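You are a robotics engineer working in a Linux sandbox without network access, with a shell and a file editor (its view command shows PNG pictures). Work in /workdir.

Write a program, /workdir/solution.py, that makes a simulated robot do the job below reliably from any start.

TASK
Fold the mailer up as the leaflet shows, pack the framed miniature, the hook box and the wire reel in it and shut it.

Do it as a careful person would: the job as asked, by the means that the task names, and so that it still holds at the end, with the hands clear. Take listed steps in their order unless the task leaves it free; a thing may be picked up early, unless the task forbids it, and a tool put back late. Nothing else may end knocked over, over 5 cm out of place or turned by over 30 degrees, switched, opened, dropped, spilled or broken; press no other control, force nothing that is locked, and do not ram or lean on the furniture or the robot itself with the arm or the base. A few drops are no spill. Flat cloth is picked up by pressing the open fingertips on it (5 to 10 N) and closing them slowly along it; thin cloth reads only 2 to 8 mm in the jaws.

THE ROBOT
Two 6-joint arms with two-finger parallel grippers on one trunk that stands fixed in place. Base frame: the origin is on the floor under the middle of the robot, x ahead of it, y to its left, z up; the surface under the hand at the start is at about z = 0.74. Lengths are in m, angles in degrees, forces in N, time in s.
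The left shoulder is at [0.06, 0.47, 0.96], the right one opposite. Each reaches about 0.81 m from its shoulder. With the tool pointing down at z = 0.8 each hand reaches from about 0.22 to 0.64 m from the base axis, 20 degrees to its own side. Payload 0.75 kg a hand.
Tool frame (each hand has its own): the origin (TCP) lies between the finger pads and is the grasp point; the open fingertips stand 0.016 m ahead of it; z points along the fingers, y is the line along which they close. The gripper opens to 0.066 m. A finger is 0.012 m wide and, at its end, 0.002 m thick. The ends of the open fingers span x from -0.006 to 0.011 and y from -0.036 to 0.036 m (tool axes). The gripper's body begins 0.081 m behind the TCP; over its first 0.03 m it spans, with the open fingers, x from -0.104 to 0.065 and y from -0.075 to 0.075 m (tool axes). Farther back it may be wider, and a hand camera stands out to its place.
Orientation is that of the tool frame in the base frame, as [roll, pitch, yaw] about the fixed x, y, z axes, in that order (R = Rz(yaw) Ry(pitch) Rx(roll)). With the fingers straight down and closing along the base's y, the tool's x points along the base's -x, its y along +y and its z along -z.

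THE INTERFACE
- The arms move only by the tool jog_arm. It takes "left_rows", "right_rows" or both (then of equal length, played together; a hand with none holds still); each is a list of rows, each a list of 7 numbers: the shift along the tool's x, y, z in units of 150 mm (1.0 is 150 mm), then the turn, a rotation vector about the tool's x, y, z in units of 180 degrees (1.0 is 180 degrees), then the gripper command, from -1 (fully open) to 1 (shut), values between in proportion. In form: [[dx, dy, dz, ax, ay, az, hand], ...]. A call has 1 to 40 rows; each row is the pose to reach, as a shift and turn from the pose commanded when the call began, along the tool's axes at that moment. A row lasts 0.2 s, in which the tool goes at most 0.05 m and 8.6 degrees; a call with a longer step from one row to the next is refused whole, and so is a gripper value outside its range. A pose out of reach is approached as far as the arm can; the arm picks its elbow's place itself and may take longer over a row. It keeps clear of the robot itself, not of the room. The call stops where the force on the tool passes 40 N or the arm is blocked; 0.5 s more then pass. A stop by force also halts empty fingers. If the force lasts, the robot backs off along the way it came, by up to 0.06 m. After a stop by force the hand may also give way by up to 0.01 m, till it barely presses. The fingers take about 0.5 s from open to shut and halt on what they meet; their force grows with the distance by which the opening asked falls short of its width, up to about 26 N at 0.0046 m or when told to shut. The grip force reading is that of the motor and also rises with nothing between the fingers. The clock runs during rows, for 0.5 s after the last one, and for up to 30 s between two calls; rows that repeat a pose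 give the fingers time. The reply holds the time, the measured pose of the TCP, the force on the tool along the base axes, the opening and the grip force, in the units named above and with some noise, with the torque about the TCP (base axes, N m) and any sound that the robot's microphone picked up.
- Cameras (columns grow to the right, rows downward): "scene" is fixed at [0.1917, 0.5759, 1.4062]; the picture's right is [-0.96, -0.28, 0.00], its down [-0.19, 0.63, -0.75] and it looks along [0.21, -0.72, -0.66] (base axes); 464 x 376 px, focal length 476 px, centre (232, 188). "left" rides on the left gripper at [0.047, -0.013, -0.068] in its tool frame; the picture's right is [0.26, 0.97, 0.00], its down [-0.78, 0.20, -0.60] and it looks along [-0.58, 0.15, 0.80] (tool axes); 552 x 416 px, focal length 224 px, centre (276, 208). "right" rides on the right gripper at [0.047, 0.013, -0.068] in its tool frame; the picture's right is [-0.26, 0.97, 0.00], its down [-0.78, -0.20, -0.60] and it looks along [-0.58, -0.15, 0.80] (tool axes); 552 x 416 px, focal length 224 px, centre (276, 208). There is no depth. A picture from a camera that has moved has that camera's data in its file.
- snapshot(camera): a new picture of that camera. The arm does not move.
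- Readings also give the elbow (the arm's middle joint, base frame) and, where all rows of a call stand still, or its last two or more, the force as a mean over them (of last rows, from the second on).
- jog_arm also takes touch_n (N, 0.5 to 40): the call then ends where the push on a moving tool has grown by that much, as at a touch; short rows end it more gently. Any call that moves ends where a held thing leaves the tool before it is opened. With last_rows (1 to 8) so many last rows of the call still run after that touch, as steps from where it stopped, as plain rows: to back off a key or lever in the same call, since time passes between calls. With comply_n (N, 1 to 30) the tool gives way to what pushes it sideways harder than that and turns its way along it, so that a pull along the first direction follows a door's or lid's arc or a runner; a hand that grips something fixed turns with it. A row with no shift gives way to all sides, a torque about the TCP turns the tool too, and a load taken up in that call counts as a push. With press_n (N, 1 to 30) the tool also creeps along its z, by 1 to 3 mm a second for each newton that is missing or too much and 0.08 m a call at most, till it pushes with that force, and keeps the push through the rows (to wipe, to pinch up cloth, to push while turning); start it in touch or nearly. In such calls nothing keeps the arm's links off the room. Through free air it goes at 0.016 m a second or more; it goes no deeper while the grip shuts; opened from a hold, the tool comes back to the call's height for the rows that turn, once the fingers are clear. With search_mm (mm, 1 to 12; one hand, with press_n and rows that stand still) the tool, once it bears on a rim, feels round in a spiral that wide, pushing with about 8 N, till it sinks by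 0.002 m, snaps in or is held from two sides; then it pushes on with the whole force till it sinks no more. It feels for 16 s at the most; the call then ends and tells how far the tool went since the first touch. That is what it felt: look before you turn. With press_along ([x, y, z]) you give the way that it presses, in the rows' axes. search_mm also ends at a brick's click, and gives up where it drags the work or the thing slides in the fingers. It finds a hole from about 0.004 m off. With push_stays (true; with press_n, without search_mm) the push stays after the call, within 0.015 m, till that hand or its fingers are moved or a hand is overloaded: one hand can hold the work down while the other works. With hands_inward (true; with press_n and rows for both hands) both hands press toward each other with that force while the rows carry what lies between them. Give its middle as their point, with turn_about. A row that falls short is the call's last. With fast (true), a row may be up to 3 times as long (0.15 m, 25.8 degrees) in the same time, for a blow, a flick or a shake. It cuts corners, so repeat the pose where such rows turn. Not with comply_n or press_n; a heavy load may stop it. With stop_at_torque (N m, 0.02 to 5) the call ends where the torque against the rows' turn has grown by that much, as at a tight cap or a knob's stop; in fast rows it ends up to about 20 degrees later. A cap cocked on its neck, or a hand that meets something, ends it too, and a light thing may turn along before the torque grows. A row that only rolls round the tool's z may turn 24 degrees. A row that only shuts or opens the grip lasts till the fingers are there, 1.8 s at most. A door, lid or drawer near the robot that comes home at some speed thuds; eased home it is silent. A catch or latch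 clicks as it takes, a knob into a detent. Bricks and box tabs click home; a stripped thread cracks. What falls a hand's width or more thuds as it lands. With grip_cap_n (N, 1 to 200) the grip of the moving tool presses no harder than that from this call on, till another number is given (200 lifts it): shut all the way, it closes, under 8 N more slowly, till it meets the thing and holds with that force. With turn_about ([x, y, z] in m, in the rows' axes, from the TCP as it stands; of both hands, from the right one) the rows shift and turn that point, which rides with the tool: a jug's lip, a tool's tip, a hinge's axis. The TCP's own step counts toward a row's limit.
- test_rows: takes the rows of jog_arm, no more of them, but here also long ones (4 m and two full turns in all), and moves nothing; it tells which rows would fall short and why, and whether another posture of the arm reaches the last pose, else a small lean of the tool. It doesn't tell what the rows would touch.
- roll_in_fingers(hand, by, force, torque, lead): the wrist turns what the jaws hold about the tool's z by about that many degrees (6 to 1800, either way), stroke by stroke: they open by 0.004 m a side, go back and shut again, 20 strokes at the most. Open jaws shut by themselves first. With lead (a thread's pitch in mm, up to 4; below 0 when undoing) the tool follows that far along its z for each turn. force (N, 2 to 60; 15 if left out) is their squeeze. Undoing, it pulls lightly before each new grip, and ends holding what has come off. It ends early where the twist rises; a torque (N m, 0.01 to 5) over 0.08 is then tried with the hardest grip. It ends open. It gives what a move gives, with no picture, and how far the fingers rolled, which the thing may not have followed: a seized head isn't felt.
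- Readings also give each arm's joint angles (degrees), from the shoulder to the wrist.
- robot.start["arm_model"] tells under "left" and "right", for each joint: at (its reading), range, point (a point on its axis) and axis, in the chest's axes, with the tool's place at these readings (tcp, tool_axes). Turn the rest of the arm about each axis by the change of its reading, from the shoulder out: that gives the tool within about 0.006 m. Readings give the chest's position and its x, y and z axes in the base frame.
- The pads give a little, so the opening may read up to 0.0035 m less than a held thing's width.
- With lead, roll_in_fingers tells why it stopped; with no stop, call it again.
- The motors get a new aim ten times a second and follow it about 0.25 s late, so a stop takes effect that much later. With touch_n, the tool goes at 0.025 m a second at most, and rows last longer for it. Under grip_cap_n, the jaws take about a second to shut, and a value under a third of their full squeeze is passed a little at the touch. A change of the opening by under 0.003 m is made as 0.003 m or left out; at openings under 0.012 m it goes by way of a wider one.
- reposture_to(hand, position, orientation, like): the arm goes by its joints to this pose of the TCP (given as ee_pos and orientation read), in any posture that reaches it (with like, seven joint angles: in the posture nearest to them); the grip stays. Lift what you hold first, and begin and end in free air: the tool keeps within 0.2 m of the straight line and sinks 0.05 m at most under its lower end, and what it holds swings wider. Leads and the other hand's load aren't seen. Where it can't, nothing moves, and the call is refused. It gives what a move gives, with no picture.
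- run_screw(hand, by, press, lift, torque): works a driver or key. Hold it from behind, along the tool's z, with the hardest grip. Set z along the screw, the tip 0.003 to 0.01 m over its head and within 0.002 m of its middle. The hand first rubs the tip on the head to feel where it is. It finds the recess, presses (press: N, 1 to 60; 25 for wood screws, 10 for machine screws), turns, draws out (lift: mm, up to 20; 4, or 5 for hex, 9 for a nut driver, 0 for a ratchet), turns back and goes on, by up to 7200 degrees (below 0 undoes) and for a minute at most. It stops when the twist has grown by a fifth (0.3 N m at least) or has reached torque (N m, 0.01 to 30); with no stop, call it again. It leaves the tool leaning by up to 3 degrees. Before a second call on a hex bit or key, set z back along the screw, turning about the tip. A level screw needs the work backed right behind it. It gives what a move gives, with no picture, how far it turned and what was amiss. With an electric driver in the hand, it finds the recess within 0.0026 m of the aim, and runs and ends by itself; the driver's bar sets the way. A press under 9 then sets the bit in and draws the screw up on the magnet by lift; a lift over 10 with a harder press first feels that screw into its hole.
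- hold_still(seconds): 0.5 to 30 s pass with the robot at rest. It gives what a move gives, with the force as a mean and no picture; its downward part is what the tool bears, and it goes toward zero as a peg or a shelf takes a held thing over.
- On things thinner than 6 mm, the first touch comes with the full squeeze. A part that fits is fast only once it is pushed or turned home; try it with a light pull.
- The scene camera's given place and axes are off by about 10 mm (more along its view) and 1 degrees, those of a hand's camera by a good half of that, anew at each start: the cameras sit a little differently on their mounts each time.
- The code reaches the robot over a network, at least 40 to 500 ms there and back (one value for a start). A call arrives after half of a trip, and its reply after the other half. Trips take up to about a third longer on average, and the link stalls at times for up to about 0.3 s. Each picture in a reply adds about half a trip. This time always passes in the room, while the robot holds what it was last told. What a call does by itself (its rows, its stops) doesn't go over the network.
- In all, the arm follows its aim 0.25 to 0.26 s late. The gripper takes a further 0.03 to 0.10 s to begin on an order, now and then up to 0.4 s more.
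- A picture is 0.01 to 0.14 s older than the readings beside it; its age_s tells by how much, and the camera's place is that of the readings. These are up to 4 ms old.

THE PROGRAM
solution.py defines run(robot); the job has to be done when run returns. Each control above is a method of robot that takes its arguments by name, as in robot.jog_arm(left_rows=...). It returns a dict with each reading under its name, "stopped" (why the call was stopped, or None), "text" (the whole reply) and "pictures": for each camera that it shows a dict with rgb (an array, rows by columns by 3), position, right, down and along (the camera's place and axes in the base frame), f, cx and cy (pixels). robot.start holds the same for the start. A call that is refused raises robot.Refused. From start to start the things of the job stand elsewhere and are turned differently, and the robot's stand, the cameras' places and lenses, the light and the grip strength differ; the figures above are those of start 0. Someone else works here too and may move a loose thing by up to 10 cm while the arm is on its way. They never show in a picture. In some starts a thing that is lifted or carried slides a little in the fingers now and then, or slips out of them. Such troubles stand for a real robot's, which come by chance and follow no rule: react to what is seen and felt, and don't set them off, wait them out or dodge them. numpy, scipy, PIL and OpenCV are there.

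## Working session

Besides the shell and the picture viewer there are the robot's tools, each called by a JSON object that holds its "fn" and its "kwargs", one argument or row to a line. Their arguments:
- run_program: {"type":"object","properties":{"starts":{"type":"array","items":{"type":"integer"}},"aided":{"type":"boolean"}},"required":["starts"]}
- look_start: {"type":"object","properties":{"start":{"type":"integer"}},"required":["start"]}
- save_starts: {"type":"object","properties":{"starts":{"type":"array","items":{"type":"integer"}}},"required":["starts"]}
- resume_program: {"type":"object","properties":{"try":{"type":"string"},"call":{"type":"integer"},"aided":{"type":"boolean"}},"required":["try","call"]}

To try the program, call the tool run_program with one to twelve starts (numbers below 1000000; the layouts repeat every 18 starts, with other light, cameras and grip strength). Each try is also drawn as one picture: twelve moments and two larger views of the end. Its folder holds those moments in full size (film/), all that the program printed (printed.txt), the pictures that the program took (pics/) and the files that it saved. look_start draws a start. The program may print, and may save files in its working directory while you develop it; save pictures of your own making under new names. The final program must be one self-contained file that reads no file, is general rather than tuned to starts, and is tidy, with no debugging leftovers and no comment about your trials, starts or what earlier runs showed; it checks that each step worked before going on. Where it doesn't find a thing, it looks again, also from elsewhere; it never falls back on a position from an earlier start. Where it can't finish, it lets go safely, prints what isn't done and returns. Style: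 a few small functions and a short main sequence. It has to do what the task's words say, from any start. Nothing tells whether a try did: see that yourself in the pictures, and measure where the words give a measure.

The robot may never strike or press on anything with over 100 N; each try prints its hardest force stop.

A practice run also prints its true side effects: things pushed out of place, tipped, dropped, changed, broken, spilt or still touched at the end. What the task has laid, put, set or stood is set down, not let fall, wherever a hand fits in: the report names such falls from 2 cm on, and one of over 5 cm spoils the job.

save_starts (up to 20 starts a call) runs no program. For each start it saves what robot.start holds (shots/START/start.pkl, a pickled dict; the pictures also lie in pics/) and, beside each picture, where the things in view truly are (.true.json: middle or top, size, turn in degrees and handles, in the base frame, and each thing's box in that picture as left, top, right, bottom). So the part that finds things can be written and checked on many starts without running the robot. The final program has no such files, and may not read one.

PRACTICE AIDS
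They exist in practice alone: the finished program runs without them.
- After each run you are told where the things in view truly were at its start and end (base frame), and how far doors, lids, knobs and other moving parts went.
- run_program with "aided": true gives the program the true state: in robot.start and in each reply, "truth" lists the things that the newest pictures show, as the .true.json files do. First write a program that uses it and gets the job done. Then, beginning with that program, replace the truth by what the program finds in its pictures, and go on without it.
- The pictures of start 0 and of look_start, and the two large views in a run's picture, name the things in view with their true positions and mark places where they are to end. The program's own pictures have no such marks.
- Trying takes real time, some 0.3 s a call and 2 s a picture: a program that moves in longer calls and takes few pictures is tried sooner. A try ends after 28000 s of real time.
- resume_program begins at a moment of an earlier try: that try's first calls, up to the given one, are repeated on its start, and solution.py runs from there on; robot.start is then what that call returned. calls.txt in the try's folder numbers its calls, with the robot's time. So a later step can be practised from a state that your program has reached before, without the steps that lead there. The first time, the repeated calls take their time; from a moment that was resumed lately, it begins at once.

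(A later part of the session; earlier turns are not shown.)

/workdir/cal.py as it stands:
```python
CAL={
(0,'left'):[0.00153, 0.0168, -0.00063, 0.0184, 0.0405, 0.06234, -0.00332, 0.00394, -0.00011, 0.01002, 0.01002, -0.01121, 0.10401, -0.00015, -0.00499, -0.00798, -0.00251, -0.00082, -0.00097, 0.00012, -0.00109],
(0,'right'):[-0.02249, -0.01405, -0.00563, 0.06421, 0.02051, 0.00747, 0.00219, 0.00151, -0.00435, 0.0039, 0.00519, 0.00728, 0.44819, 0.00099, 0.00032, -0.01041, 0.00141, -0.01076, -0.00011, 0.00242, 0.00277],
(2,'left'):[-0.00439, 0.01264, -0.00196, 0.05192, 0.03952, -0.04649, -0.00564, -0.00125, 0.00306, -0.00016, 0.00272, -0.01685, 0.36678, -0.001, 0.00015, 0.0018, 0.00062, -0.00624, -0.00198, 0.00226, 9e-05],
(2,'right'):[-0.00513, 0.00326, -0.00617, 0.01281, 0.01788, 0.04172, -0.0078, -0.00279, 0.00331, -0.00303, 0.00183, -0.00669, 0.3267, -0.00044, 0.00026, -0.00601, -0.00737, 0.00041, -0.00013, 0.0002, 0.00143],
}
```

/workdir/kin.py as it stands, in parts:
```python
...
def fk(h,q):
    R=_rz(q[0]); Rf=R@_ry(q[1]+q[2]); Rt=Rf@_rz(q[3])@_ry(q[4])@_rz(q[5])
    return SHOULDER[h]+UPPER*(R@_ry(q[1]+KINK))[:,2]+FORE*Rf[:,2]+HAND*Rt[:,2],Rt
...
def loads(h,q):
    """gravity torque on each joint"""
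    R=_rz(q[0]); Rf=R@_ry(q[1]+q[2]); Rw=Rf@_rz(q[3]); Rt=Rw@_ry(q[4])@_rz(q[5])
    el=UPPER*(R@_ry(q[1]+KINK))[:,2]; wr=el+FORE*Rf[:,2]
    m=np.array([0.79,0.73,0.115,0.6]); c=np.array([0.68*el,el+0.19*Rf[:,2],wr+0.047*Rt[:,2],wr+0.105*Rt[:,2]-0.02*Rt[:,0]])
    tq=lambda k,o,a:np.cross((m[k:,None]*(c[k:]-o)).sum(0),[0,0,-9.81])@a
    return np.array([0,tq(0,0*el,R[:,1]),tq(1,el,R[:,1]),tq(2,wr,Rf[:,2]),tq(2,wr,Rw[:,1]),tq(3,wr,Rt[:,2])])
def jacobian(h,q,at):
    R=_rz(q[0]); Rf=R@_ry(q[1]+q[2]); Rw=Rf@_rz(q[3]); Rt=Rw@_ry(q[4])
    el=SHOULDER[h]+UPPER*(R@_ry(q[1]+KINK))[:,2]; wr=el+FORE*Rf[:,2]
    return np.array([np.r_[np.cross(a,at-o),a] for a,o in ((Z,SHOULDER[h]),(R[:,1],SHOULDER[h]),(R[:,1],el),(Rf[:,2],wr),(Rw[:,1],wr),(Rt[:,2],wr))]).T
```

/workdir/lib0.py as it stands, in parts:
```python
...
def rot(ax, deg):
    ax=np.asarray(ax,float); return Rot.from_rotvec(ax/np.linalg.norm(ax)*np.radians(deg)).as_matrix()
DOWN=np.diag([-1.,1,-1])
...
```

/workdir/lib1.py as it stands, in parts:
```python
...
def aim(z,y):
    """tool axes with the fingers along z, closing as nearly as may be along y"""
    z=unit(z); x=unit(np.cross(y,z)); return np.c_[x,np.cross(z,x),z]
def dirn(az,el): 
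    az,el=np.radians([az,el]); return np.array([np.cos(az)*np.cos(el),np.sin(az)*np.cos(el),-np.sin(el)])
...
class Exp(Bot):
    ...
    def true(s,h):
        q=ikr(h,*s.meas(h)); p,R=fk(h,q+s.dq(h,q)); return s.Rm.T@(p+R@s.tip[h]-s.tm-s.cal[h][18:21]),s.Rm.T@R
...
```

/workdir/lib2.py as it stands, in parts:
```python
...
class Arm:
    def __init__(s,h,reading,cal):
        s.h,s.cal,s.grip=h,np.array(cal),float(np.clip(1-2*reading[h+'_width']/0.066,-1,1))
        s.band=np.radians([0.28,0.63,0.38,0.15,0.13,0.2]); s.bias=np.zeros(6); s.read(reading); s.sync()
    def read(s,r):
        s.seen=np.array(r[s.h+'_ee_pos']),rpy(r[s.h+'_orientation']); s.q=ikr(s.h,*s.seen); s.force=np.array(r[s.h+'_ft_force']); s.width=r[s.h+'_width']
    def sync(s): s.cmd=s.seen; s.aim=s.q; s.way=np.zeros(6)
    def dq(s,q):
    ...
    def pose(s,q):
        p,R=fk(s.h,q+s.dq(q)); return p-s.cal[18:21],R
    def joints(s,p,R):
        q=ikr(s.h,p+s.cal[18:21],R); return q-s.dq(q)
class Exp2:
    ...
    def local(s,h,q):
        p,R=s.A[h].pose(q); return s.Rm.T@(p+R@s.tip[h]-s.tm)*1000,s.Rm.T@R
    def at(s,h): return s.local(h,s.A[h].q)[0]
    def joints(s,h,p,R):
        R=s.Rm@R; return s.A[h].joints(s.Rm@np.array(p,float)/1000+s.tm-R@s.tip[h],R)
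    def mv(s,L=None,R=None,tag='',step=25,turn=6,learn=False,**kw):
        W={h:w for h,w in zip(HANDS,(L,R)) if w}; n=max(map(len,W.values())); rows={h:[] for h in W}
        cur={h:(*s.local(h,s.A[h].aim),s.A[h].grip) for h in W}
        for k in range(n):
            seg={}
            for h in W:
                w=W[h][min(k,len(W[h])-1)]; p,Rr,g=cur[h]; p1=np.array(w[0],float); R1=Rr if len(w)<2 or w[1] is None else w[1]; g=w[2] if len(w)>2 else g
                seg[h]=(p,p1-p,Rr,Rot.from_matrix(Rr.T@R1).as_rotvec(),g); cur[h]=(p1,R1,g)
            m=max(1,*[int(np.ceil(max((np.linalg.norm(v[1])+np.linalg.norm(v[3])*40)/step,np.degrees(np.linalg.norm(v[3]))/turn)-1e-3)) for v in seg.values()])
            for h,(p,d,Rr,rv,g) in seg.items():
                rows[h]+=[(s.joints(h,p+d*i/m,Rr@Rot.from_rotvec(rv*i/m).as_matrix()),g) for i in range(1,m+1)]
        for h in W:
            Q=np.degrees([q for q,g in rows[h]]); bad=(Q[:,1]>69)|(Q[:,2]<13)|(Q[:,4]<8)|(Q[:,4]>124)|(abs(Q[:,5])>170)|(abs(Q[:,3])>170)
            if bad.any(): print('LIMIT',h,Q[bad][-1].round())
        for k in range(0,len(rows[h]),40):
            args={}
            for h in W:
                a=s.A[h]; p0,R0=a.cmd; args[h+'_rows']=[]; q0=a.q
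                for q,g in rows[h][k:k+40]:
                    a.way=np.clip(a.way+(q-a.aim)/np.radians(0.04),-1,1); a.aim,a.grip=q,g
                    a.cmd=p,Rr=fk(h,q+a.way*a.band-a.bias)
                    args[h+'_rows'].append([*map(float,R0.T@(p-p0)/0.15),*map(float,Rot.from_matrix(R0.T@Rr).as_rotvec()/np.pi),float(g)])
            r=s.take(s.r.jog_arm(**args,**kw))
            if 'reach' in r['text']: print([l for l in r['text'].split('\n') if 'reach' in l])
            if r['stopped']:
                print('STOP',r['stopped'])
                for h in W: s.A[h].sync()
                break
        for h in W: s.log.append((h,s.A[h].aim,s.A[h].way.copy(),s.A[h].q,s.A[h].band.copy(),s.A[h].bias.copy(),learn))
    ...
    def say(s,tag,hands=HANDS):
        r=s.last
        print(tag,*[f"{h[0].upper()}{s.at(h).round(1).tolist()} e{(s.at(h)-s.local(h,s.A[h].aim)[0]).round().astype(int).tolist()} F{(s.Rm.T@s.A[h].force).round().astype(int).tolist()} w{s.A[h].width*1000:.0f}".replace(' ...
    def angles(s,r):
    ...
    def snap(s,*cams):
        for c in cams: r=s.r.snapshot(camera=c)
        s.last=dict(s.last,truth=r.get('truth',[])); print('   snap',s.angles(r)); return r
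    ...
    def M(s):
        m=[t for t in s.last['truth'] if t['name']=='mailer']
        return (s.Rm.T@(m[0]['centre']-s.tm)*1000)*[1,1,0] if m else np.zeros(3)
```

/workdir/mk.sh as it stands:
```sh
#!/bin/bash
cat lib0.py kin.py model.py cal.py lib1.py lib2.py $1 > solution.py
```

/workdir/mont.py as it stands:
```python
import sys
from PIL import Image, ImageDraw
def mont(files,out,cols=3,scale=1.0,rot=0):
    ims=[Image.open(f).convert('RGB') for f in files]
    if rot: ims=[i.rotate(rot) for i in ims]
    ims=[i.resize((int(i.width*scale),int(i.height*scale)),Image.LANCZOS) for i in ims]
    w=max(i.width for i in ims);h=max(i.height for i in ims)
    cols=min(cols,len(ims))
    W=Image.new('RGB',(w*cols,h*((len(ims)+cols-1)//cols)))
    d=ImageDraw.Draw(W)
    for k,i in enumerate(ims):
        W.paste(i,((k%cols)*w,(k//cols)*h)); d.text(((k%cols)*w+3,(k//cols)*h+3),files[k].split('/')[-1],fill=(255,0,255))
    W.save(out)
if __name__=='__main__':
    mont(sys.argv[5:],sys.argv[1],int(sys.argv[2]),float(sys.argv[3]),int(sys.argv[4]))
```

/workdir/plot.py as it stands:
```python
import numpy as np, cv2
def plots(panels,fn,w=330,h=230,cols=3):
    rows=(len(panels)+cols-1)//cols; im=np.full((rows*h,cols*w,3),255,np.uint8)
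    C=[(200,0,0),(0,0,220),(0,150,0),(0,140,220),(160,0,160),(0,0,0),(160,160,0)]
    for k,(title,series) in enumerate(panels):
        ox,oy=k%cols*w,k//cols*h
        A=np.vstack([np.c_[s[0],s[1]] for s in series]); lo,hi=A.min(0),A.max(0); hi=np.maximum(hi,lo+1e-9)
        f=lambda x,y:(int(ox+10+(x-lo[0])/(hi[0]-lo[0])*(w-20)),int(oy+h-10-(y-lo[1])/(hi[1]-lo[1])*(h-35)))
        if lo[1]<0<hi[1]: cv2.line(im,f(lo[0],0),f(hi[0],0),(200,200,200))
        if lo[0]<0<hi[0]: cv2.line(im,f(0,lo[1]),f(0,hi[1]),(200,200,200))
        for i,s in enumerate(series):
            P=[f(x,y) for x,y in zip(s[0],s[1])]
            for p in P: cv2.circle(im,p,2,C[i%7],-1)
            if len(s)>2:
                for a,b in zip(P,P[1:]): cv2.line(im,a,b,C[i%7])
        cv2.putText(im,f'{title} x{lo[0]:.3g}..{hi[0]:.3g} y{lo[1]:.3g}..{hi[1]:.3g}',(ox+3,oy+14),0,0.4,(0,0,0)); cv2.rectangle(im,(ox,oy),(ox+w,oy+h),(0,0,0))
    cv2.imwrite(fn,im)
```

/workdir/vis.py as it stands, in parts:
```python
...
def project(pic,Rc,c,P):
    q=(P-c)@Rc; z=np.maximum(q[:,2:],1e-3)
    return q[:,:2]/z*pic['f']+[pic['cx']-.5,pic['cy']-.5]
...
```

{"fn": "run_program", "kwargs": {
  "starts": [2,21]
}}

```text
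start 2: the program ran to its end; ended at 170 s after 92 calls; force stops 0; side effects: none; picture: runs/015_start2/film.png
truly, at the start (base frame, m): mailer middle [0.348, -0.009, 0.741], turned -86.0 degrees; framed miniature middle [0.528, 0.241, 0.748], turned 60.0 degrees; mailer inside top [0.352, -0.008, 0.743], turned -86.0 degrees; hook box middle [0.414, -0.351, 0.748], turned -44.0 degrees; wire reel middle [0.52, -0.318, 0.748], turned -110.0 degrees; mailer right inner wall middle [0.363, -0.212, 0.741], turned to 0.0 degrees (shut 90.0, open 0.0); mailer right wall top middle [0.36, -0.178, 0.741], turned to 0.0 degrees (shut 90.0, open 0.0); mailer right outer wall middle [0.358, -0.143, 0.741], turned to -0.0 degrees (shut 90.0, open 0.0); mailer right back ear middle [0.441, -0.126, 0.741], turned to 0.0 degrees (shut 90.0, open 0.0); mailer right front ear middle [0.273, -0.138, 0.741], turned to -0.0 degrees (shut 90.0, open 0.0); mailer left outer wall middle [0.339, 0.126, 0.741], turned to -0.0 degrees (shut 90.0, open 0.0); mailer left back ear middle [0.423, 0.121, 0.741], turned to 0.0 degrees (shut 90.0, open 0.0); mailer right lid wing middle [0.525, -0.112, 0.741], turned to 0.0 degrees (shut 90.0, open 0.0); mailer left wall top middle [0.336, 0.161, 0.741], turned to 0.0 degrees (shut 90.0, open 0.0); mailer back wall middle [0.434, -0.003, 0.741], turned to -0.0 degrees (shut 90.0, open 0.0); mailer left front ear middle [0.255, 0.109, 0.741], turned to -0.0 degrees (shut 90.0, open 0.0)
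truly, at the end (base frame, m): mailer middle [0.348, -0.009, 0.741], turned -86.0 degrees; framed miniature middle [0.528, 0.241, 0.748], turned 60.0 degrees; mailer inside top [0.352, -0.008, 0.743], turned -86.0 degrees; hook box middle [0.414, -0.351, 0.748], turned -44.0 degrees; wire reel middle [0.52, -0.318, 0.748], turned -110.0 degrees; mailer left back ear middle [0.423, 0.121, 0.741], turned to 0.0 degrees (shut 90.0, open 0.0); mailer left outer wall middle [0.339, 0.126, 0.741], turned to -0.0 degrees (shut 90.0, open 0.0); mailer left wall top middle [0.336, 0.161, 0.741], turned to 0.0 degrees (shut 90.0, open 0.0); mailer left inner wall middle [0.334, 0.195, 0.741], turned to 0.0 degrees (shut 90.0, open 0.0); mailer right inner wall middle [0.363, -0.212, 0.741], turned to 0.0 degrees (shut 90.0, open 0.0); mailer left lid wing middle [0.509, 0.118, 0.741], turned to 0.0 degrees (shut 90.0, open 0.0); mailer right back ear middle [0.441, -0.126, 0.741], turned to 0.0 degrees (shut 90.0, open 0.0); mailer right wall top middle [0.36, -0.178, 0.741], turned to 0.0 degrees (shut 90.0, open 0.0); mailer back wall middle [0.434, -0.003, 0.741], turned to -0.0 degrees (shut 90.0, open 0.0); mailer left front ear middle [0.255, 0.109, 0.741], turned to -0.0 degrees (shut 90.0, open 0.0); mailer right lid wing middle [0.525, -0.112, 0.741], turned to 0.0 degrees (shut 90.0, open 0.0)
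truly, parts that move: mailer right inner wall turns from 90 (shut) to 0 (open) degrees: 0 at the start, 0 to 0 on the way, 0 at the end; mailer right wall top turns from 90 (shut) to 0 (open) degrees: 0 at the start, 0 to 0 on the way, 0 at the end; mailer right outer wall turns from 90 (shut) to 0 (open) degrees: -0 at the start, -0 to -0 on the way, -0 at the end; mailer right back ear turns from 90 (shut) to 0 (open) degrees: 0 at the start, 0 to 0 on the way, 0 at the end; mailer right front ear turns from 90 (shut) to 0 (open) degrees: -0 at the start, -0 to -0 on the way, -0 at the end; mailer left outer wall turns from 90 (shut) to 0 (open) degrees: -0 at the start, -0 to -0 on the way, -0 at the end; mailer left back ear turns from 90 (shut) to 0 (open) degrees: 0 at the start, 0 to 0 on the way, 0 at the end; mailer right lid wing turns from 90 (shut) to 0 (open) degrees: 0 at the start, 0 to 0 on the way, 0 at the end

start 21: the program ran to its end; ended at 143 s after 92 calls; force stops 0; side effects: none; picture: runs/015_start21/film.png
truly, at the start (base frame, m): mailer middle [0.351, -0.139, 0.741], turned -87.0 degrees; framed miniature middle [0.48, 0.224, 0.748], turned 70.0 degrees; mailer inside top [0.355, -0.139, 0.743], turned -87.0 degrees; hook box middle [0.345, -0.463, 0.748], turned 5.0 degrees; wire reel middle [0.267, -0.407, 0.748], turned 126.0 degrees; mailer left front ear middle [0.261, -0.019, 0.741], turned to -0.0 degrees (shut 90.0, open 0.0); mailer left outer wall middle [0.345, -0.004, 0.741], turned to -0.0 degrees (shut 90.0, open 0.0); mailer left wall top middle [0.343, 0.031, 0.741], turned to 0.0 degrees (shut 90.0, open 0.0); mailer left inner wall middle [0.341, 0.065, 0.741], turned to 0.0 degrees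 (shut 90.0, open 0.0); mailer right inner wall middle [0.36, -0.343, 0.741], turned to 0.0 degrees (shut 90.0, open 0.0); mailer right wall top middle [0.359, -0.309, 0.741], turned to 0.0 degrees (shut 90.0, open 0.0); mailer front wall middle [0.266, -0.143, 0.741], turned to 0.0 degrees (shut 90.0, open 0.0); mailer left back ear middle [0.429, -0.011, 0.741], turned to 0.0 degrees (shut 90.0, open 0.0); mailer right outer wall middle [0.357, -0.274, 0.741], turned to -0.0 degrees (shut 90.0, open 0.0); mailer right front ear middle [0.273, -0.267, 0.741], turned to -0.0 degrees (shut 90.0, open 0.0); mailer back wall middle [0.436, -0.135, 0.741], turned to -0.0 degrees (shut 90.0, open 0.0)
truly, at the end (base frame, m): mailer middle [0.351, -0.139, 0.741], turned -87.0 degrees; framed miniature middle [0.48, 0.224, 0.748], turned 70.0 degrees; mailer inside top [0.355, -0.139, 0.743], turned -87.0 degrees; hook box middle [0.345, -0.463, 0.748], turned 5.0 degrees; wire reel middle [0.267, -0.407, 0.748], turned 126.0 degrees; mailer right back ear middle [0.441, -0.259, 0.741], turned to 0.0 degrees (shut 90.0, open 0.0); mailer right lid wing middle [0.526, -0.246, 0.741], turned to 0.0 degrees (shut 90.0, open 0.0); mailer left inner wall middle [0.341, 0.065, 0.741], turned to 0.0 degrees (shut 90.0, open 0.0); mailer right outer wall middle [0.357, -0.274, 0.741], turned to -0.0 degrees (shut 90.0, open 0.0); mailer right wall top middle [0.359, -0.309, 0.741], turned to 0.0 degrees (shut 90.0, open 0.0); mailer left wall top middle [0.343, 0.031, 0.741], turned to 0.0 degrees (shut 90.0, open 0.0); mailer right inner wall middle [0.36, -0.343, 0.741], turned to 0.0 degrees (shut 90.0, open 0.0); mailer back wall middle [0.436, -0.135, 0.741], turned to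 -0.0 degrees (shut 90.0, open 0.0); mailer lid middle [0.52, -0.131, 0.741], turned to -0.0 degrees (shut 90.0, open 0.0); mailer left outer wall middle [0.345, -0.004, 0.741], turned to -0.0 degrees (shut 90.0, open 0.0); mailer left back ear middle [0.429, -0.011, 0.741], turned to 0.0 degrees (shut 90.0, open 0.0)
truly, parts that move: mailer left front ear turns from 90 (shut) to 0 (open) degrees: -0 at the start, -0 to -0 on the way, -0 at the end; mailer left outer wall turns from 90 (shut) to 0 (open) degrees: -0 at the start, -0 to -0 on the way, -0 at the end; mailer left wall top turns from 90 (shut) to 0 (open) degrees: 0 at the start, 0 to 0 on the way, 0 at the end; mailer left inner wall turns from 90 (shut) to 0 (open) degrees: 0 at the start, 0 to 0 on the way, 0 at the end; mailer right inner wall turns from 90 (shut) to 0 (open) degrees: 0 at the start, 0 to 0 on the way, 0 at the end; mailer right wall top turns from 90 (shut) to 0 (open) degrees: 0 at the start, 0 to 0 on the way, 0 at the end; mailer front wall turns from 90 (shut) to 0 (open) degrees: 0 at the start, 0 to 0 on the way, 0 at the end; mailer left back ear turns from 90 (shut) to 0 (open) degrees: 0 at the start, 0 to 0 on the way, 0 at the end
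```

```bash
cd /workdir && cat > an1.py <<'E'
exec(open('lib0.py').read()); exec(open('kin.py').read())
from plot import plots
P=[]
for run in ('015_start2','015_start21'):
 D=pickle.load(open(f'runs/{run}/log.pkl','rb'))
 for h in ('left','right'):
  d=[o for o in D if o[0]==h]; C=np.degrees([o[1]+o[2]*o[4] for o in d]); M=np.degrees([o[3] for o in d]); W=np.array([o[2] for o in d]); T=np.array([loads(h,o[1]) for o in d])
  res=np.zeros_like(C)
  for j in range(6):
    A=np.c_[np.ones(len(C)),T[:,j],W[:,j],W[:,j]*abs(T[:,j])][:,:4 if j in(1,2) else 3]; x=np.linalg.lstsq(A,M[:,j]-C[:,j],rcond=None)[0]; res[:,j]=M[:,j]-C[:,j]-A@x
    print(run,h,j,x.round(3),'rms',res[:,j].std().round(3),'load',T[:,j].mean().round(2),T[:,j].std().round(2))
    if j in(1,2,4): P.append((f'{h} {j}',[(T[m,j],(M-C)[m,j]) for m in (W[:,j]>0,W[:,j]<=0)]))
  E=np.array([fk(h,np.radians(m+p))[0]-fk(h,np.radians(m))[0] for m,p in zip(M,res)])*1000
  print('pos rms model',E.std(0))
plots(P,'v/a.png')
E
python3 an1.py
```

```text
015_start2 left 0 [-0.028  0.    -0.259] rms 0.112 load 0.0 0.0
015_start2 left 1 [ 0.165  0.138 -0.146 -0.086] rms 0.114 load 5.66 1.11
015_start2 left 2 [-0.102  0.209 -0.414 -0.006] rms 0.168 load 3.11 0.32
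015_start2 left 3 [-0.034  0.633 -0.136] rms 0.238 load 0.11 0.14
015_start2 left 4 [-0.135  0.425 -0.14 ] rms 0.198 load 0.12 0.21
015_start2 left 5 [-0.104 -2.318 -0.284] rms 0.297 load -0.04 0.02
pos rms model [0.7567 0.7187 0.6473]
015_start2 right 0 [ 0.    0.   -0.33] rms 0.104 load 0.0 0.0
015_start2 right 1 [ 0.214  0.125 -0.105 -0.088] rms 0.1 load 6.0 0.89
015_start2 right 2 [-0.156  0.193 -0.325 -0.065] rms 0.166 load 3.1 0.31
015_start2 right 3 [-0.047  0.807 -0.2  ] rms 0.237 load -0.14 0.16
015_start2 right 4 [ 0.04   0.609 -0.182] rms 0.205 load 0.1 0.18
015_start2 right 5 [-0.034  1.98  -0.289] rms 0.272 load 0.05 0.03
pos rms model [0.6043 0.6605 0.5876]
015_start21 left 0 [-0.025  0.    -0.217] rms 0.137 load 0.0 0.0
015_start21 left 1 [ 0.201  0.129 -0.118 -0.09 ] rms 0.144 load 5.66 1.11
015_start21 left 2 [-0.325  0.288 -0.4   -0.051] rms 0.216 load 3.11 0.32
015_start21 left 3 [ 0.021  0.352 -0.128] rms 0.351 load 0.11 0.14
015_start21 left 4 [-0.112  0.339 -0.166] rms 0.218 load 0.12 0.21
015_start21 left 5 [-0.155 -3.639 -0.188] rms 0.372 load -0.04 0.02
pos rms model [0.7844 0.8045 0.6821]
015_start21 right 0 [-0.015  0.    -0.307] rms 0.118 load 0.0 0.0
015_start21 right 1 [ 0.24   0.123 -0.065 -0.095] rms 0.13 load 6.0 0.89
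015_start21 right 2 [-0.524  0.315 -0.045 -0.134] rms 0.188 load 3.1 0.31
015_start21 right 3 [-0.012  0.927 -0.147] rms 0.246 load -0.14 0.16
015_start21 right 4 [-0.018  0.457 -0.178] rms 0.199 load 0.1 0.18
015_start21 right 5 [-0.057  1.7   -0.316] rms 0.298 load 0.05 0.03
pos rms model [0.7261 0.911  0.7943]
```

View /workdir/v/a.png

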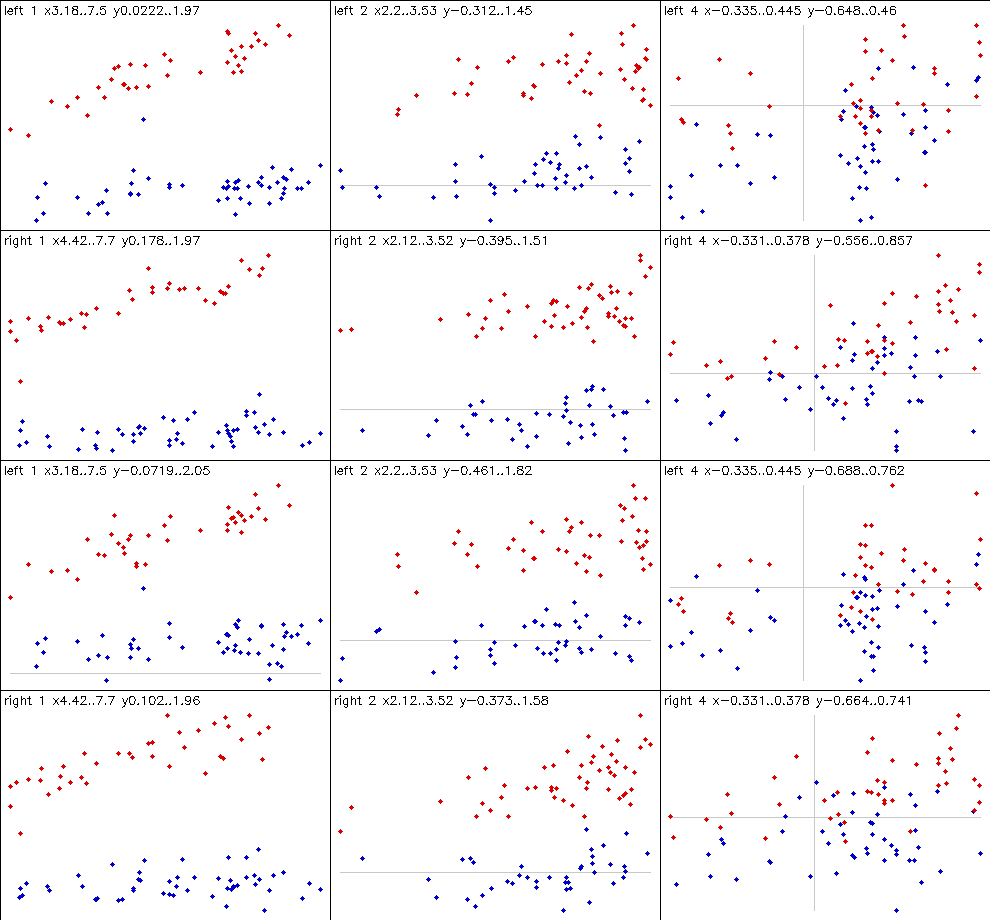

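```bash
cd /workdir && python3 - <<'E'
s=open('lib2.py').read()
s=s.replace("""        s.band=np.radians([0.28,0.63,0.38,0.15,0.13,0.2]); s.bias=np.zeros(6); s.read(reading); s.sync()""","""        s.band=s.bias=np.zeros(6); s.read(reading); s.sync(); s.cmd=s.seen""")
s=s.replace("""    def sync(s): s.cmd=s.seen; s.aim=s.q; s.way=np.zeros(6)""","""    def sync(s): s.aim=s.q; s.way=np.zeros(6); s.cmd=s.order(s.q)
    def order(s,q):
        t=loads(s.h,q)
        sag=np.array([0,.2,-.25,0,-.05,0])+t*[0,.129,.245,.7,.45,0]; band=np.array([.28,.11,.3,.15,.17,.27])+abs(t)*[0,.09,.065,0,0,0]
        return fk(s.h,q+np.radians(s.way*band-sag))""")
s=s.replace("a.cmd=p,Rr=fk(h,q+a.way*a.band-a.bias)","a.cmd=p,Rr=a.order(q)")
open('lib2.py','w').write(s)
E
cat > e8.py <<'E'
def run(robot):
    b=Exp2(robot,2,(0.348,-0.009,4.0)); out=[]
    Lp=((0,150,150),aim(dirn(-90,25),X*-1),-1)
    b.mv(L=[((0,200,200),aim(dirn(-90,80),X*-1)),Lp],R=[((0,-100,200),DOWN),((0,-40,90),DOWN)],tag='a')
    for g in (-1,1):
        for yaw in (0,90,180):
            b.mv(R=[((0,-40,90),rot(Z,yaw)@DOWN,g)]*2,tag=str(yaw))
            pic=b.r.snapshot(camera='left')['pictures']['left']
            out.append((pic,b.A['left'].q,b.A['right'].pose(b.A['right'].q),b.A['left'].pose(b.A['left'].q)))
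    pickle.dump(out,open('log.pkl','wb'))
E
./mk.sh e8.py
```

```text
(no output)
```

{"fn": "run_program", "kwargs": {
  "starts": [2],
  "aided": true
}}

```text
start 2: the program ran to its end; ended at 26 s after 15 calls; force stops 0; side effects: none; picture: runs/016_start2/film.png
truly, at the start (base frame, m): mailer middle [0.348, -0.009, 0.741], turned -86.0 degrees; framed miniature middle [0.528, 0.241, 0.748], turned 60.0 degrees; mailer inside top [0.352, -0.008, 0.743], turned -86.0 degrees; hook box middle [0.414, -0.351, 0.748], turned -44.0 degrees; wire reel middle [0.52, -0.318, 0.748], turned -110.0 degrees; mailer right inner wall middle [0.363, -0.212, 0.741], turned to 0.0 degrees (shut 90.0, open 0.0); mailer right wall top middle [0.36, -0.178, 0.741], turned to 0.0 degrees (shut 90.0, open 0.0); mailer right outer wall middle [0.358, -0.143, 0.741], turned to -0.0 degrees (shut 90.0, open 0.0); mailer right back ear middle [0.441, -0.126, 0.741], turned to 0.0 degrees (shut 90.0, open 0.0); mailer right front ear middle [0.273, -0.138, 0.741], turned to -0.0 degrees (shut 90.0, open 0.0); mailer left outer wall middle [0.339, 0.126, 0.741], turned to -0.0 degrees (shut 90.0, open 0.0); mailer left back ear middle [0.423, 0.121, 0.741], turned to 0.0 degrees (shut 90.0, open 0.0); mailer right lid wing middle [0.525, -0.112, 0.741], turned to 0.0 degrees (shut 90.0, open 0.0); mailer left wall top middle [0.336, 0.161, 0.741], turned to 0.0 degrees (shut 90.0, open 0.0); mailer back wall middle [0.434, -0.003, 0.741], turned to -0.0 degrees (shut 90.0, open 0.0); mailer left front ear middle [0.255, 0.109, 0.741], turned to -0.0 degrees (shut 90.0, open 0.0)
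truly, at the end (base frame, m): mailer middle [0.348, -0.009, 0.741], turned -86.0 degrees; framed miniature middle [0.528, 0.241, 0.748], turned 60.0 degrees; mailer inside top [0.352, -0.008, 0.743], turned -86.0 degrees; hook box middle [0.414, -0.351, 0.748], turned -44.0 degrees; wire reel middle [0.52, -0.318, 0.748], turned -110.0 degrees; mailer right outer wall middle [0.358, -0.143, 0.741], turned to -0.0 degrees (shut 90.0, open 0.0); mailer front wall middle [0.263, -0.015, 0.741], turned to 0.0 degrees (shut 90.0, open 0.0); mailer back wall middle [0.434, -0.003, 0.741], turned to -0.0 degrees (shut 90.0, open 0.0); mailer left wall top middle [0.336, 0.161, 0.741], turned to 0.0 degrees (shut 90.0, open 0.0); mailer left outer wall middle [0.339, 0.126, 0.741], turned to -0.0 degrees (shut 90.0, open 0.0); mailer right back ear middle [0.441, -0.126, 0.741], turned to 0.0 degrees (shut 90.0, open 0.0); mailer right front ear middle [0.273, -0.138, 0.741], turned to -0.0 degrees (shut 90.0, open 0.0); mailer left inner wall middle [0.334, 0.195, 0.741], turned to 0.0 degrees (shut 90.0, open 0.0); mailer right wall top middle [0.36, -0.178, 0.741], turned to 0.0 degrees (shut 90.0, open 0.0); mailer left back ear middle [0.423, 0.121, 0.741], turned to 0.0 degrees (shut 90.0, open 0.0); mailer left front ear middle [0.255, 0.109, 0.741], turned to -0.0 degrees (shut 90.0, open 0.0)
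truly, parts that move: mailer right inner wall turns from 90 (shut) to 0 (open) degrees: 0 at the start, 0 to 0 on the way, 0 at the end; mailer right wall top turns from 90 (shut) to 0 (open) degrees: 0 at the start, 0 to 0 on the way, 0 at the end; mailer right outer wall turns from 90 (shut) to 0 (open) degrees: -0 at the start, -0 to -0 on the way, -0 at the end; mailer right back ear turns from 90 (shut) to 0 (open) degrees: 0 at the start, 0 to 0 on the way, 0 at the end; mailer right front ear turns from 90 (shut) to 0 (open) degrees: -0 at the start, -0 to -0 on the way, -0 at the end; mailer left outer wall turns from 90 (shut) to 0 (open) degrees: -0 at the start, -0 to -0 on the way, -0 at the end; mailer left back ear turns from 90 (shut) to 0 (open) degrees: 0 at the start, 0 to 0 on the way, 0 at the end; mailer right lid wing turns from 90 (shut) to 0 (open) degrees: 0 at the start, 0 to 0 on the way, 0 at the end
a L[-1.3,151.1,149.2] e[-1,1,-1] F[0,0,2] w66 R[0.6,-41.6,89.9] e[1,-2,0] F[-4,-6,0] w66  M[0,0,1] 0 t0
0 R[0.7,-41.2,89.4] e[1,-1,-1] F[-4,-6,0] w66  M[0,0,1] 0 t0
90 R[1.4,-40.2,89.8] e[1,0,0] F[5,6,-2] w66  M[0,0,1] 0 t0
180 R[1.0,-41.0,89.3] e[1,-1,-1] F[4,5,-2] w66  M[0,0,1] 0 t0
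LIMIT right [ 56.  38.  75.  -1.  67. 175.]
['right hand out of reach, approached as far as the arm can: row 8 (row 8: joint 6 at its end (1 is at the shoulder); short by 0.002 m and 3.0 degrees)']
0 R[0.3,-41.3,88.8] e[0,-1,-1] F[3,4,-2] w0  M[0,0,1] 0 t0
['right hand out of reach, approached as far as the arm can: row 1 (row 1: joint 6 at its end (1 is at the shoulder); short by 0.002 m and 6.0 degrees)']
90 R[0.5,-41.5,89.0] e[1,-2,-1] F[2,3,-2] w0  M[0,0,1] 0 t0
['right hand out of reach, approached as far as the arm can: row 1 (row 1: joint 6 at its end (1 is at the shoulder); short by 0.001 m and 6.0 degrees)']
180 R[0.7,-41.7,89.2] e[1,-2,-1] F[3,3,-1] w0  M[0,0,1] 0 t0
```

```bash
cd /workdir && cat > an3.py <<'E'
for f in ('lib0','kin','model','cal','vis'): exec(open(f+'.py').read())
D=pickle.load(open('runs/016_start2/log.pkl','rb'))
Rtc=Rot.from_matrix([[.2552,-.7755,-.5775],[.9669,.2057,.1511],[.0016,-.5969,.8023]]).as_matrix(); ptc=np.array([.0471,-.0127,-.0673]); x=np.array(CAL[2,'left'])
ims=[]
for k in (0,1,2):
    pic,q,(pr,Rr),(pl,Rl)=D[k]
    Rc=Rl@Rot.from_rotvec(x[9:12]).as_matrix()@Rtc; c=pl+Rl@(ptc+x[6:9])
    ax=0 if k!=1 else 1
    u,v=np.meshgrid(np.arange(-120,120,.5),np.arange(-170,30,.5)); P=np.zeros(u.shape+(3,)); P[...,ax]=u; P[...,2]=v+16
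    uv=project(pic,Rc,c,(P.reshape(-1,3)/1000)@Rr.T+pr).reshape(*u.shape,2).astype('f4')
    im=cv2.remap(pic['rgb'],uv[...,0],uv[...,1],cv2.INTER_CUBIC); im=(255*(im/255)**0.55).astype('u1').copy()
    for a in range(0,480,40): cv2.line(im,(a,0),(a,400),(0,255,255) if a==240 else (255,80,80),1)
    for a in range(20,400,40): cv2.line(im,(0,a),(480,a),(0,255,255) if a==340 else (255,80,80),1)
    ims.append(im); print(Rr.T@(c-pr)*1000)
ims.append(cv2.resize((255*(D[1][0]['rgb']/255)**.55).astype('u1'),(480,400)))
cv2.imwrite('v/a.png',np.vstack([np.hstack(ims[:2]),np.hstack(ims[2:])])[...,::-1])
E
python3 an3.py
```

```text
[  -9.2425  247.6987 -113.7105]
[-245.0642  -12.628  -110.3798]
[  13.9737 -248.3873 -112.1806]
```

View /workdir/v/a.png

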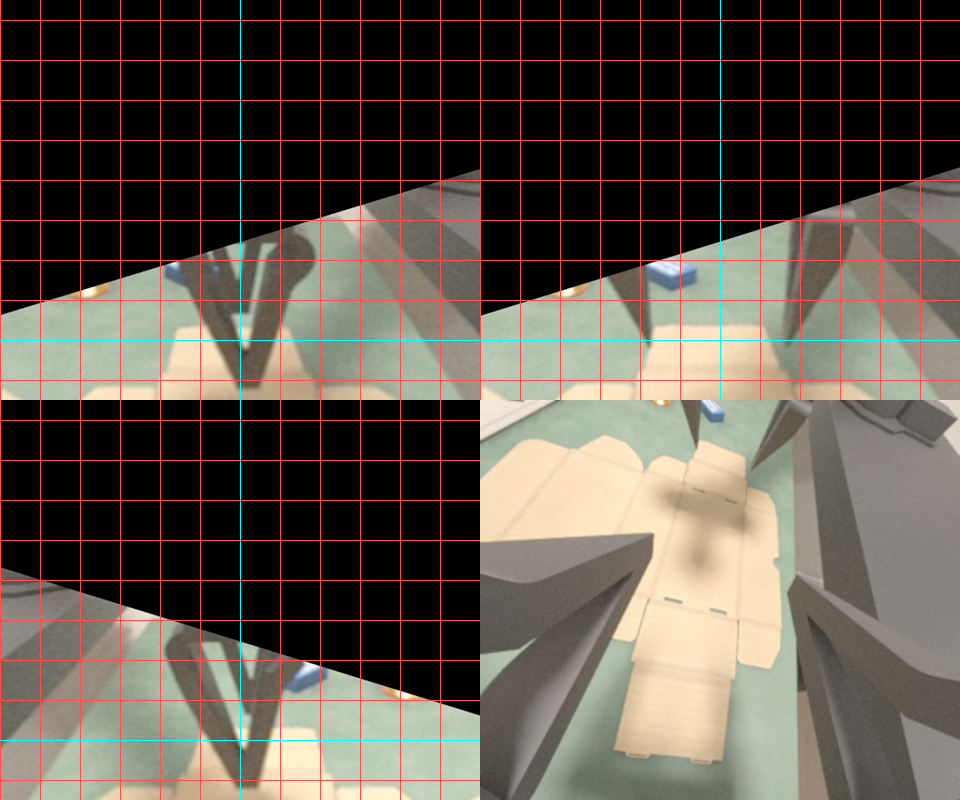

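```bash
cd /workdir && cat > an4.py <<'E'
exec(open('lib0.py').read())
import json,glob
for s in range(18):
    T={}
    for f in glob.glob(f'shots/{s}/pics/*.true.json'):
        for t in json.load(open(f))['things']: T[t['name']]=t
    m=T['mailer']; c=np.array(m['centre']); R=rot(Z,m['yaw']+90)
    print(s,c[:2],int(m['yaw']+90),*[f"{n[:6]} {(R.T@(T[n]['centre']-c)*1000)[:2].round().astype(int)} {int(T[n]['yaw']-m['yaw']-90)}" for n in T if not n.startswith('mailer')])
E
python3 an4.py; python3 mont.py v/a.png 3 0.8 0 $(for s in 1 5 7 9 12 16; do echo shots/$s/pics/000_scene.png; done)
```

```text
0 [ 0.347 -0.091] -1 framed [154 299] 33 hook b [ 211 -218] -147 wire r [ 122 -204] 96
1 [ 0.355 -0.106] -20 framed [116 424] 122 hook b [ 261 -157] 76 wire r [  79 -304] 52
2 [ 0.348 -0.009] 4 framed [197 237] 56 hook b [  42 -346] -48 wire r [ 150 -320] -114
3 [ 0.351 -0.139] 3 framed [148 356] 67 hook b [ -23 -323] 2 wire r [ -98 -263] 123
4 [ 0.361 -0.108] 20 framed [244 333] 140 hook b [ 118 -324] 29 wire r [ -12 -295] 68
5 [ 0.289 -0.073] 11 framed [188 297] -34 hook b [ 252 -299] -108 wire r [ 110 -232] 106
6 [ 0.343 -0.057] -28 framed [-26 405] 104 hook b [ 309 -215] 197 wire r [332 -78] -71
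7 [ 0.305 -0.096] 19 framed [281 379] -119 hook b [ -16 -317] 74 wire r [ 159 -263] 8
8 [ 0.345 -0.097] 18 framed [252 243] -56 hook b [ -85 -339] 14 wire r [ 115 -231] 5
9 [ 0.323 -0.084] 3 framed [103 309] 170 hook b [ 251 -240] 36 wire r [ 166 -222] -114
10 [ 0.311 -0.074] -22 framed [108 366] -80 hook b [ 229 -190] -142 wire r [ 148 -252] -47
11 [0.376 0.04 ] -10 framed [139 266] -80 hook b [ 101 -330] 55 wire r [   9 -368] 0
12 [0.364 0.034] -5 framed [108 261] -127 hook b [ 102 -454] 135 wire r [  58 -304] -73
13 [ 0.373 -0.07 ] -22 framed [ 79 350] 154 hook b [ 121 -201] 116 wire r [  16 -314] -114
14 [ 0.412 -0.097] -39 framed [  0 466] 114 hook b [ 215 -278] 149 wire r [ 305 -129] 106
15 [ 0.335 -0.147] 3 framed [160 231] -124 hook b [  37 -282] 165 wire r [ 144 -226] -75
16 [ 0.339 -0.097] 10 framed [314 306] -16 hook b [ 143 -224] 101 wire r [ 229 -318] -162
17 [ 0.344 -0.122] 1 framed [108 413] 121 hook b [ 331 -279] -21 wire r [ 298 -180] -64
```

View /workdir/v/a.png

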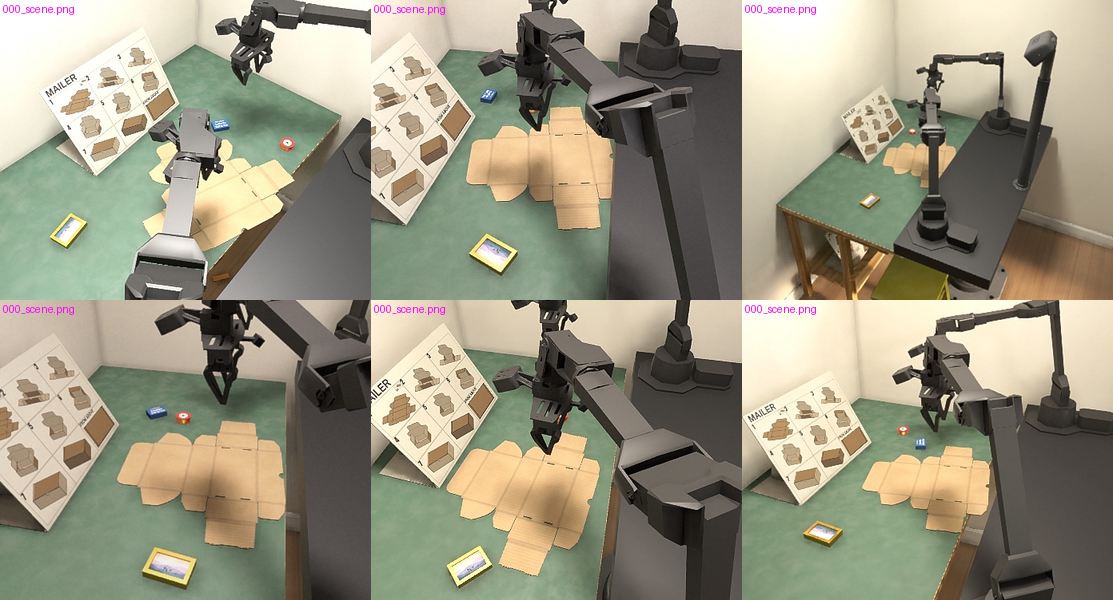

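```bash
cd /workdir && python3 - <<'E'
s=open('lib2.py').read()
s=s.replace("""    def joints(s,h,p,R):
        R=s.Rm@R; return s.A[h].joints(s.Rm@np.array(p,float)/1000+s.tm-R@s.tip[h],R)""","""    def joints(s,h,p,R,F=np.zeros(3)):
        R=s.Rm@R; p=s.Rm@np.array(p,float)/1000+s.tm; q=s.A[h].joints(p-R@s.tip[h],R)
        return q+GIVE*(jacobian(h,q,p)[:3].T@s.Rm@F)""")
s=s.replace("HANDS=(","GIVE=np.radians([0.6,0.2,0.27,0.9,0.55,1.0])\nHANDS=(",1)
s=s.replace("def sync(s): s.aim=s.q;","def sync(s): s.aim=s.goal=s.q; s.push=np.zeros(3);")
s=s.replace("cur={h:(*s.local(h,s.A[h].aim),s.A[h].grip) for h in W}","cur={h:(*s.local(h,s.A[h].goal),s.A[h].grip,s.A[h].push) for h in W}")
s=s.replace("p,Rr,g=cur[h];","p,Rr,g,F=cur[h];").replace("g=w[2] if len(w)>2 else g\n","g=w[2] if len(w)>2 and w[2] is not None else g; F1=np.array(w[3],float) if len(w)>3 else np.zeros(3)\n")
s=s.replace("as_rotvec(),g); cur[h]=(p1,R1,g)","as_rotvec(),g,F,F1-F); cur[h]=(p1,R1,g,F1)")
s=s.replace("np.linalg.norm(v[3])*40)/step,","np.linalg.norm(v[3])*40)/step,np.linalg.norm(v[6])/3,")
s=s.replace("for h,(p,d,Rr,rv,g) in seg.items():","for h,(p,d,Rr,rv,g,F,dF) in seg.items():").replace("rv*i/m).as_matrix()),g)","rv*i/m).as_matrix(),F+dF*i/m),g)")
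s=s.replace("""        for h in W:
            Q=""","""        for h in W:
            s.A[h].goal=s.joints(h,*cur[h][:2]); s.A[h].push=cur[h][3]
            Q=""")
s=s.replace("s.local(h,s.A[h].aim)[0]","s.local(h,s.A[h].goal)[0]")
open('lib2.py','w').write(s)
E
cat > e9.py <<'E'
def pol(r,a): return r*np.cos(np.radians(a)),r*np.sin(np.radians(a))
def run(robot):
    b=Exp2(robot,2,(0.348,-0.009,4.0))
    b.snap('scene')
    HL=aim(dirn(-80,50),Y)
    b.mv(L=[((0,60,120),HL,1),((0,50,15),HL)],tag='L')
    b.mv(L=[((0,50,3),HL),((0,50,3),HL,1,(0,0,-18))],step=5,tag='hold')
    # back wall by the ear's back edge; the finger on the far side does the work
    R=rot(Y,-8)@aim(dirn(90,60),X); b.tip['right']=np.array([0.003,0.033,0.016])
    if R[2,0]>0: b.tip['right'][0]=-0.002
    else: b.tip['right'][0]=0.008
    print(R,b.tip['right'])
    R=rot(Y,8)@aim(dirn(90,60),X); print(R)
    y=-112
    b.mv(R=[((119,y,120),R,-1),((119,y,10),R)],tag='R')
    b.mv(R=[((119,y,0),R),((119,y,0),R,-1,(0,0,-3))],step=4,tag='down')
    b.mv(R=[((114,y,0),R,-1,(-5,0,-2))],step=2,tag='push')
    for a in (3,10,20,35,50):
        x,z=pol(60,a); fx,fz=pol(-4,a)
        b.mv(R=[((54+x,y,z),R,-1,(fx,0,fz))],step=3,tag=f'a{a}')
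    b.snap('scene','right','left')
    b.mv(R=[((54+x+10,y-50,z),R)],step=10,tag='off')
    b.snap('scene')
E
./mk.sh e9.py
```

```text
(no output)
```

{"fn": "run_program", "kwargs": {
  "starts": [2],
  "aided": true
}}

```text
start 2: the program ran to its end; ended at 31 s after 18 calls; force stops 0; side effects: mailer is still touched; picture: runs/017_start2/film.png
truly, at the start (base frame, m): mailer middle [0.348, -0.009, 0.741], turned -86.0 degrees; framed miniature middle [0.528, 0.241, 0.748], turned 60.0 degrees; mailer inside top [0.352, -0.008, 0.743], turned -86.0 degrees; hook box middle [0.414, -0.351, 0.748], turned -44.0 degrees; wire reel middle [0.52, -0.318, 0.748], turned -110.0 degrees; mailer right inner wall middle [0.363, -0.212, 0.741], turned to 0.0 degrees (shut 90.0, open 0.0); mailer right wall top middle [0.36, -0.178, 0.741], turned to 0.0 degrees (shut 90.0, open 0.0); mailer right outer wall middle [0.358, -0.143, 0.741], turned to -0.0 degrees (shut 90.0, open 0.0); mailer right back ear middle [0.441, -0.126, 0.741], turned to 0.0 degrees (shut 90.0, open 0.0); mailer right front ear middle [0.273, -0.138, 0.741], turned to -0.0 degrees (shut 90.0, open 0.0); mailer left outer wall middle [0.339, 0.126, 0.741], turned to -0.0 degrees (shut 90.0, open 0.0); mailer left back ear middle [0.423, 0.121, 0.741], turned to 0.0 degrees (shut 90.0, open 0.0); mailer right lid wing middle [0.525, -0.112, 0.741], turned to 0.0 degrees (shut 90.0, open 0.0); mailer left wall top middle [0.336, 0.161, 0.741], turned to 0.0 degrees (shut 90.0, open 0.0); mailer back wall middle [0.434, -0.003, 0.741], turned to -0.0 degrees (shut 90.0, open 0.0); mailer left front ear middle [0.255, 0.109, 0.741], turned to -0.0 degrees (shut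 90.0, open 0.0)
truly, at the end (base frame, m): mailer middle [0.346, -0.008, 0.741], turned -87.0 degrees; framed miniature middle [0.528, 0.241, 0.748], turned 60.0 degrees; mailer inside top [0.35, -0.008, 0.743], turned -87.0 degrees; hook box middle [0.414, -0.351, 0.748], turned -44.0 degrees; wire reel middle [0.52, -0.318, 0.748], turned -110.0 degrees; mailer left outer wall middle [0.338, 0.127, 0.741], turned to 0.0 degrees (shut 90.0, open 0.0); mailer right back ear middle [0.438, -0.126, 0.742], turned to 0.9 degrees (shut 90.0, open 0.0); mailer right wall top middle [0.357, -0.178, 0.742], turned to -0.0 degrees (shut 90.0, open 0.0); mailer back wall middle [0.432, -0.003, 0.741], turned to 0.0 degrees (shut 90.0, open 0.0); mailer right inner wall middle [0.359, -0.212, 0.742], turned to -0.0 degrees (shut 90.0, open 0.0); mailer right outer wall middle [0.355, -0.143, 0.742], turned to 0.1 degrees (shut 90.0, open 0.0); mailer front wall middle [0.261, -0.013, 0.742], turned to 0.2 degrees (shut 90.0, open 0.0); mailer left back ear middle [0.423, 0.121, 0.741], turned to 0.0 degrees (shut 90.0, open 0.0); mailer left front ear middle [0.255, 0.111, 0.742], turned to 0.0 degrees (shut 90.0, open 0.0); mailer left wall top middle [0.336, 0.162, 0.742], turned to -0.0 degrees (shut 90.0, open 0.0); mailer right lid wing middle [0.523, -0.113, 0.742], turned to -0.0 degrees (shut 90.0, open 0.0)
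truly, parts that move: mailer right inner wall turns from 90 (shut) to 0 (open) degrees: 0 at the start, 0 to 0 on the way, -0 at the end; mailer right wall top turns from 90 (shut) to 0 (open) degrees: 0 at the start, 0 to 0 on the way, -0 at the end; mailer right outer wall turns from 90 (shut) to 0 (open) degrees: -0 at the start, -0 to 0.1 on the way, 0.1 at the end; mailer right back ear turns from 90 (shut) to 0 (open) degrees: 0 at the start, 0 to 1.4 on the way, 0.9 at the end; mailer right front ear turns from 90 (shut) to 0 (open) degrees: -0 at the start, -0 to -0 on the way, -0 at the end; mailer left outer wall turns from 90 (shut) to 0 (open) degrees: -0 at the start, -0 to -0 on the way, 0 at the end; mailer left back ear turns from 90 (shut) to 0 (open) degrees: 0 at the start, 0 to 0 on the way, 0 at the end; mailer right lid wing turns from 90 (shut) to 0 (open) degrees: 0 at the start, 0 to 0 on the way, -0 at the end
   snap  M[0,0,1] 0 t0
L L[-0.4,49.7,15.2] e[0,0,0] F[-2,3,2] w0  M[0,0,1] 0 t0
hold L[-0.8,49.3,3.3] e[-1,-1,0] F[2,-4,18] w0  M[0,1,1] 0 t0
[[-0.0696  0.9903  0.1205]
 [ 0.866  -0.      0.5   ]
 [ 0.4951  0.1392 -0.8576]] [-0.002  0.033  0.016]
[[ 0.0696  0.9903 -0.1205]
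 [ 0.866  -0.      0.5   ]
 [ 0.4951 -0.1392 -0.8576]]
R R[120.1,-112.3,9.6] e[1,0,0] F[-4,-2,1] w66  M[0,1,1] 0 t0
down R[120.7,-111.7,0.4] e[2,0,0] F[4,2,9] w66  M[0,1,1] 0 t0
push R[112.6,-113.0,0.5] e[-1,-1,0] F[7,1,1] w66  M[0,1,1] 0 t0
a3 R[111.8,-113.1,1.5] e[-2,-1,-2] F[2,0,-3] w66 bearR=1 M[-1,1,1] 0 t0
a10 R[106.5,-112.8,5.2] e[-7,-1,-5] F[5,2,-4] w66 bearR=1 M[-1,1,1] -1 t0
a20 R[100.1,-109.9,14.3] e[-10,2,-6] F[4,2,-3] w66 bearR=1 M[-2,1,1] -1 t0
a35 R[93.6,-111.0,27.7] e[-10,1,-7] F[5,2,-4] w66 bearR=1 M[-2,1,1] -1 t0
a50 R[84.5,-111.3,37.9] e[-8,1,-8] F[5,3,-2] w66 bearR=1 M[-2,1,1] -1 t0
   snap bearR=1 M[-2,1,1] -1 t0
off R[101.7,-162.9,45.4] e[-1,-1,-1] F[6,3,-2] w66 bearR=1 M[-2,1,1] -1 t0
   snap bearR=1 M[-2,1,1] -1 t0
```

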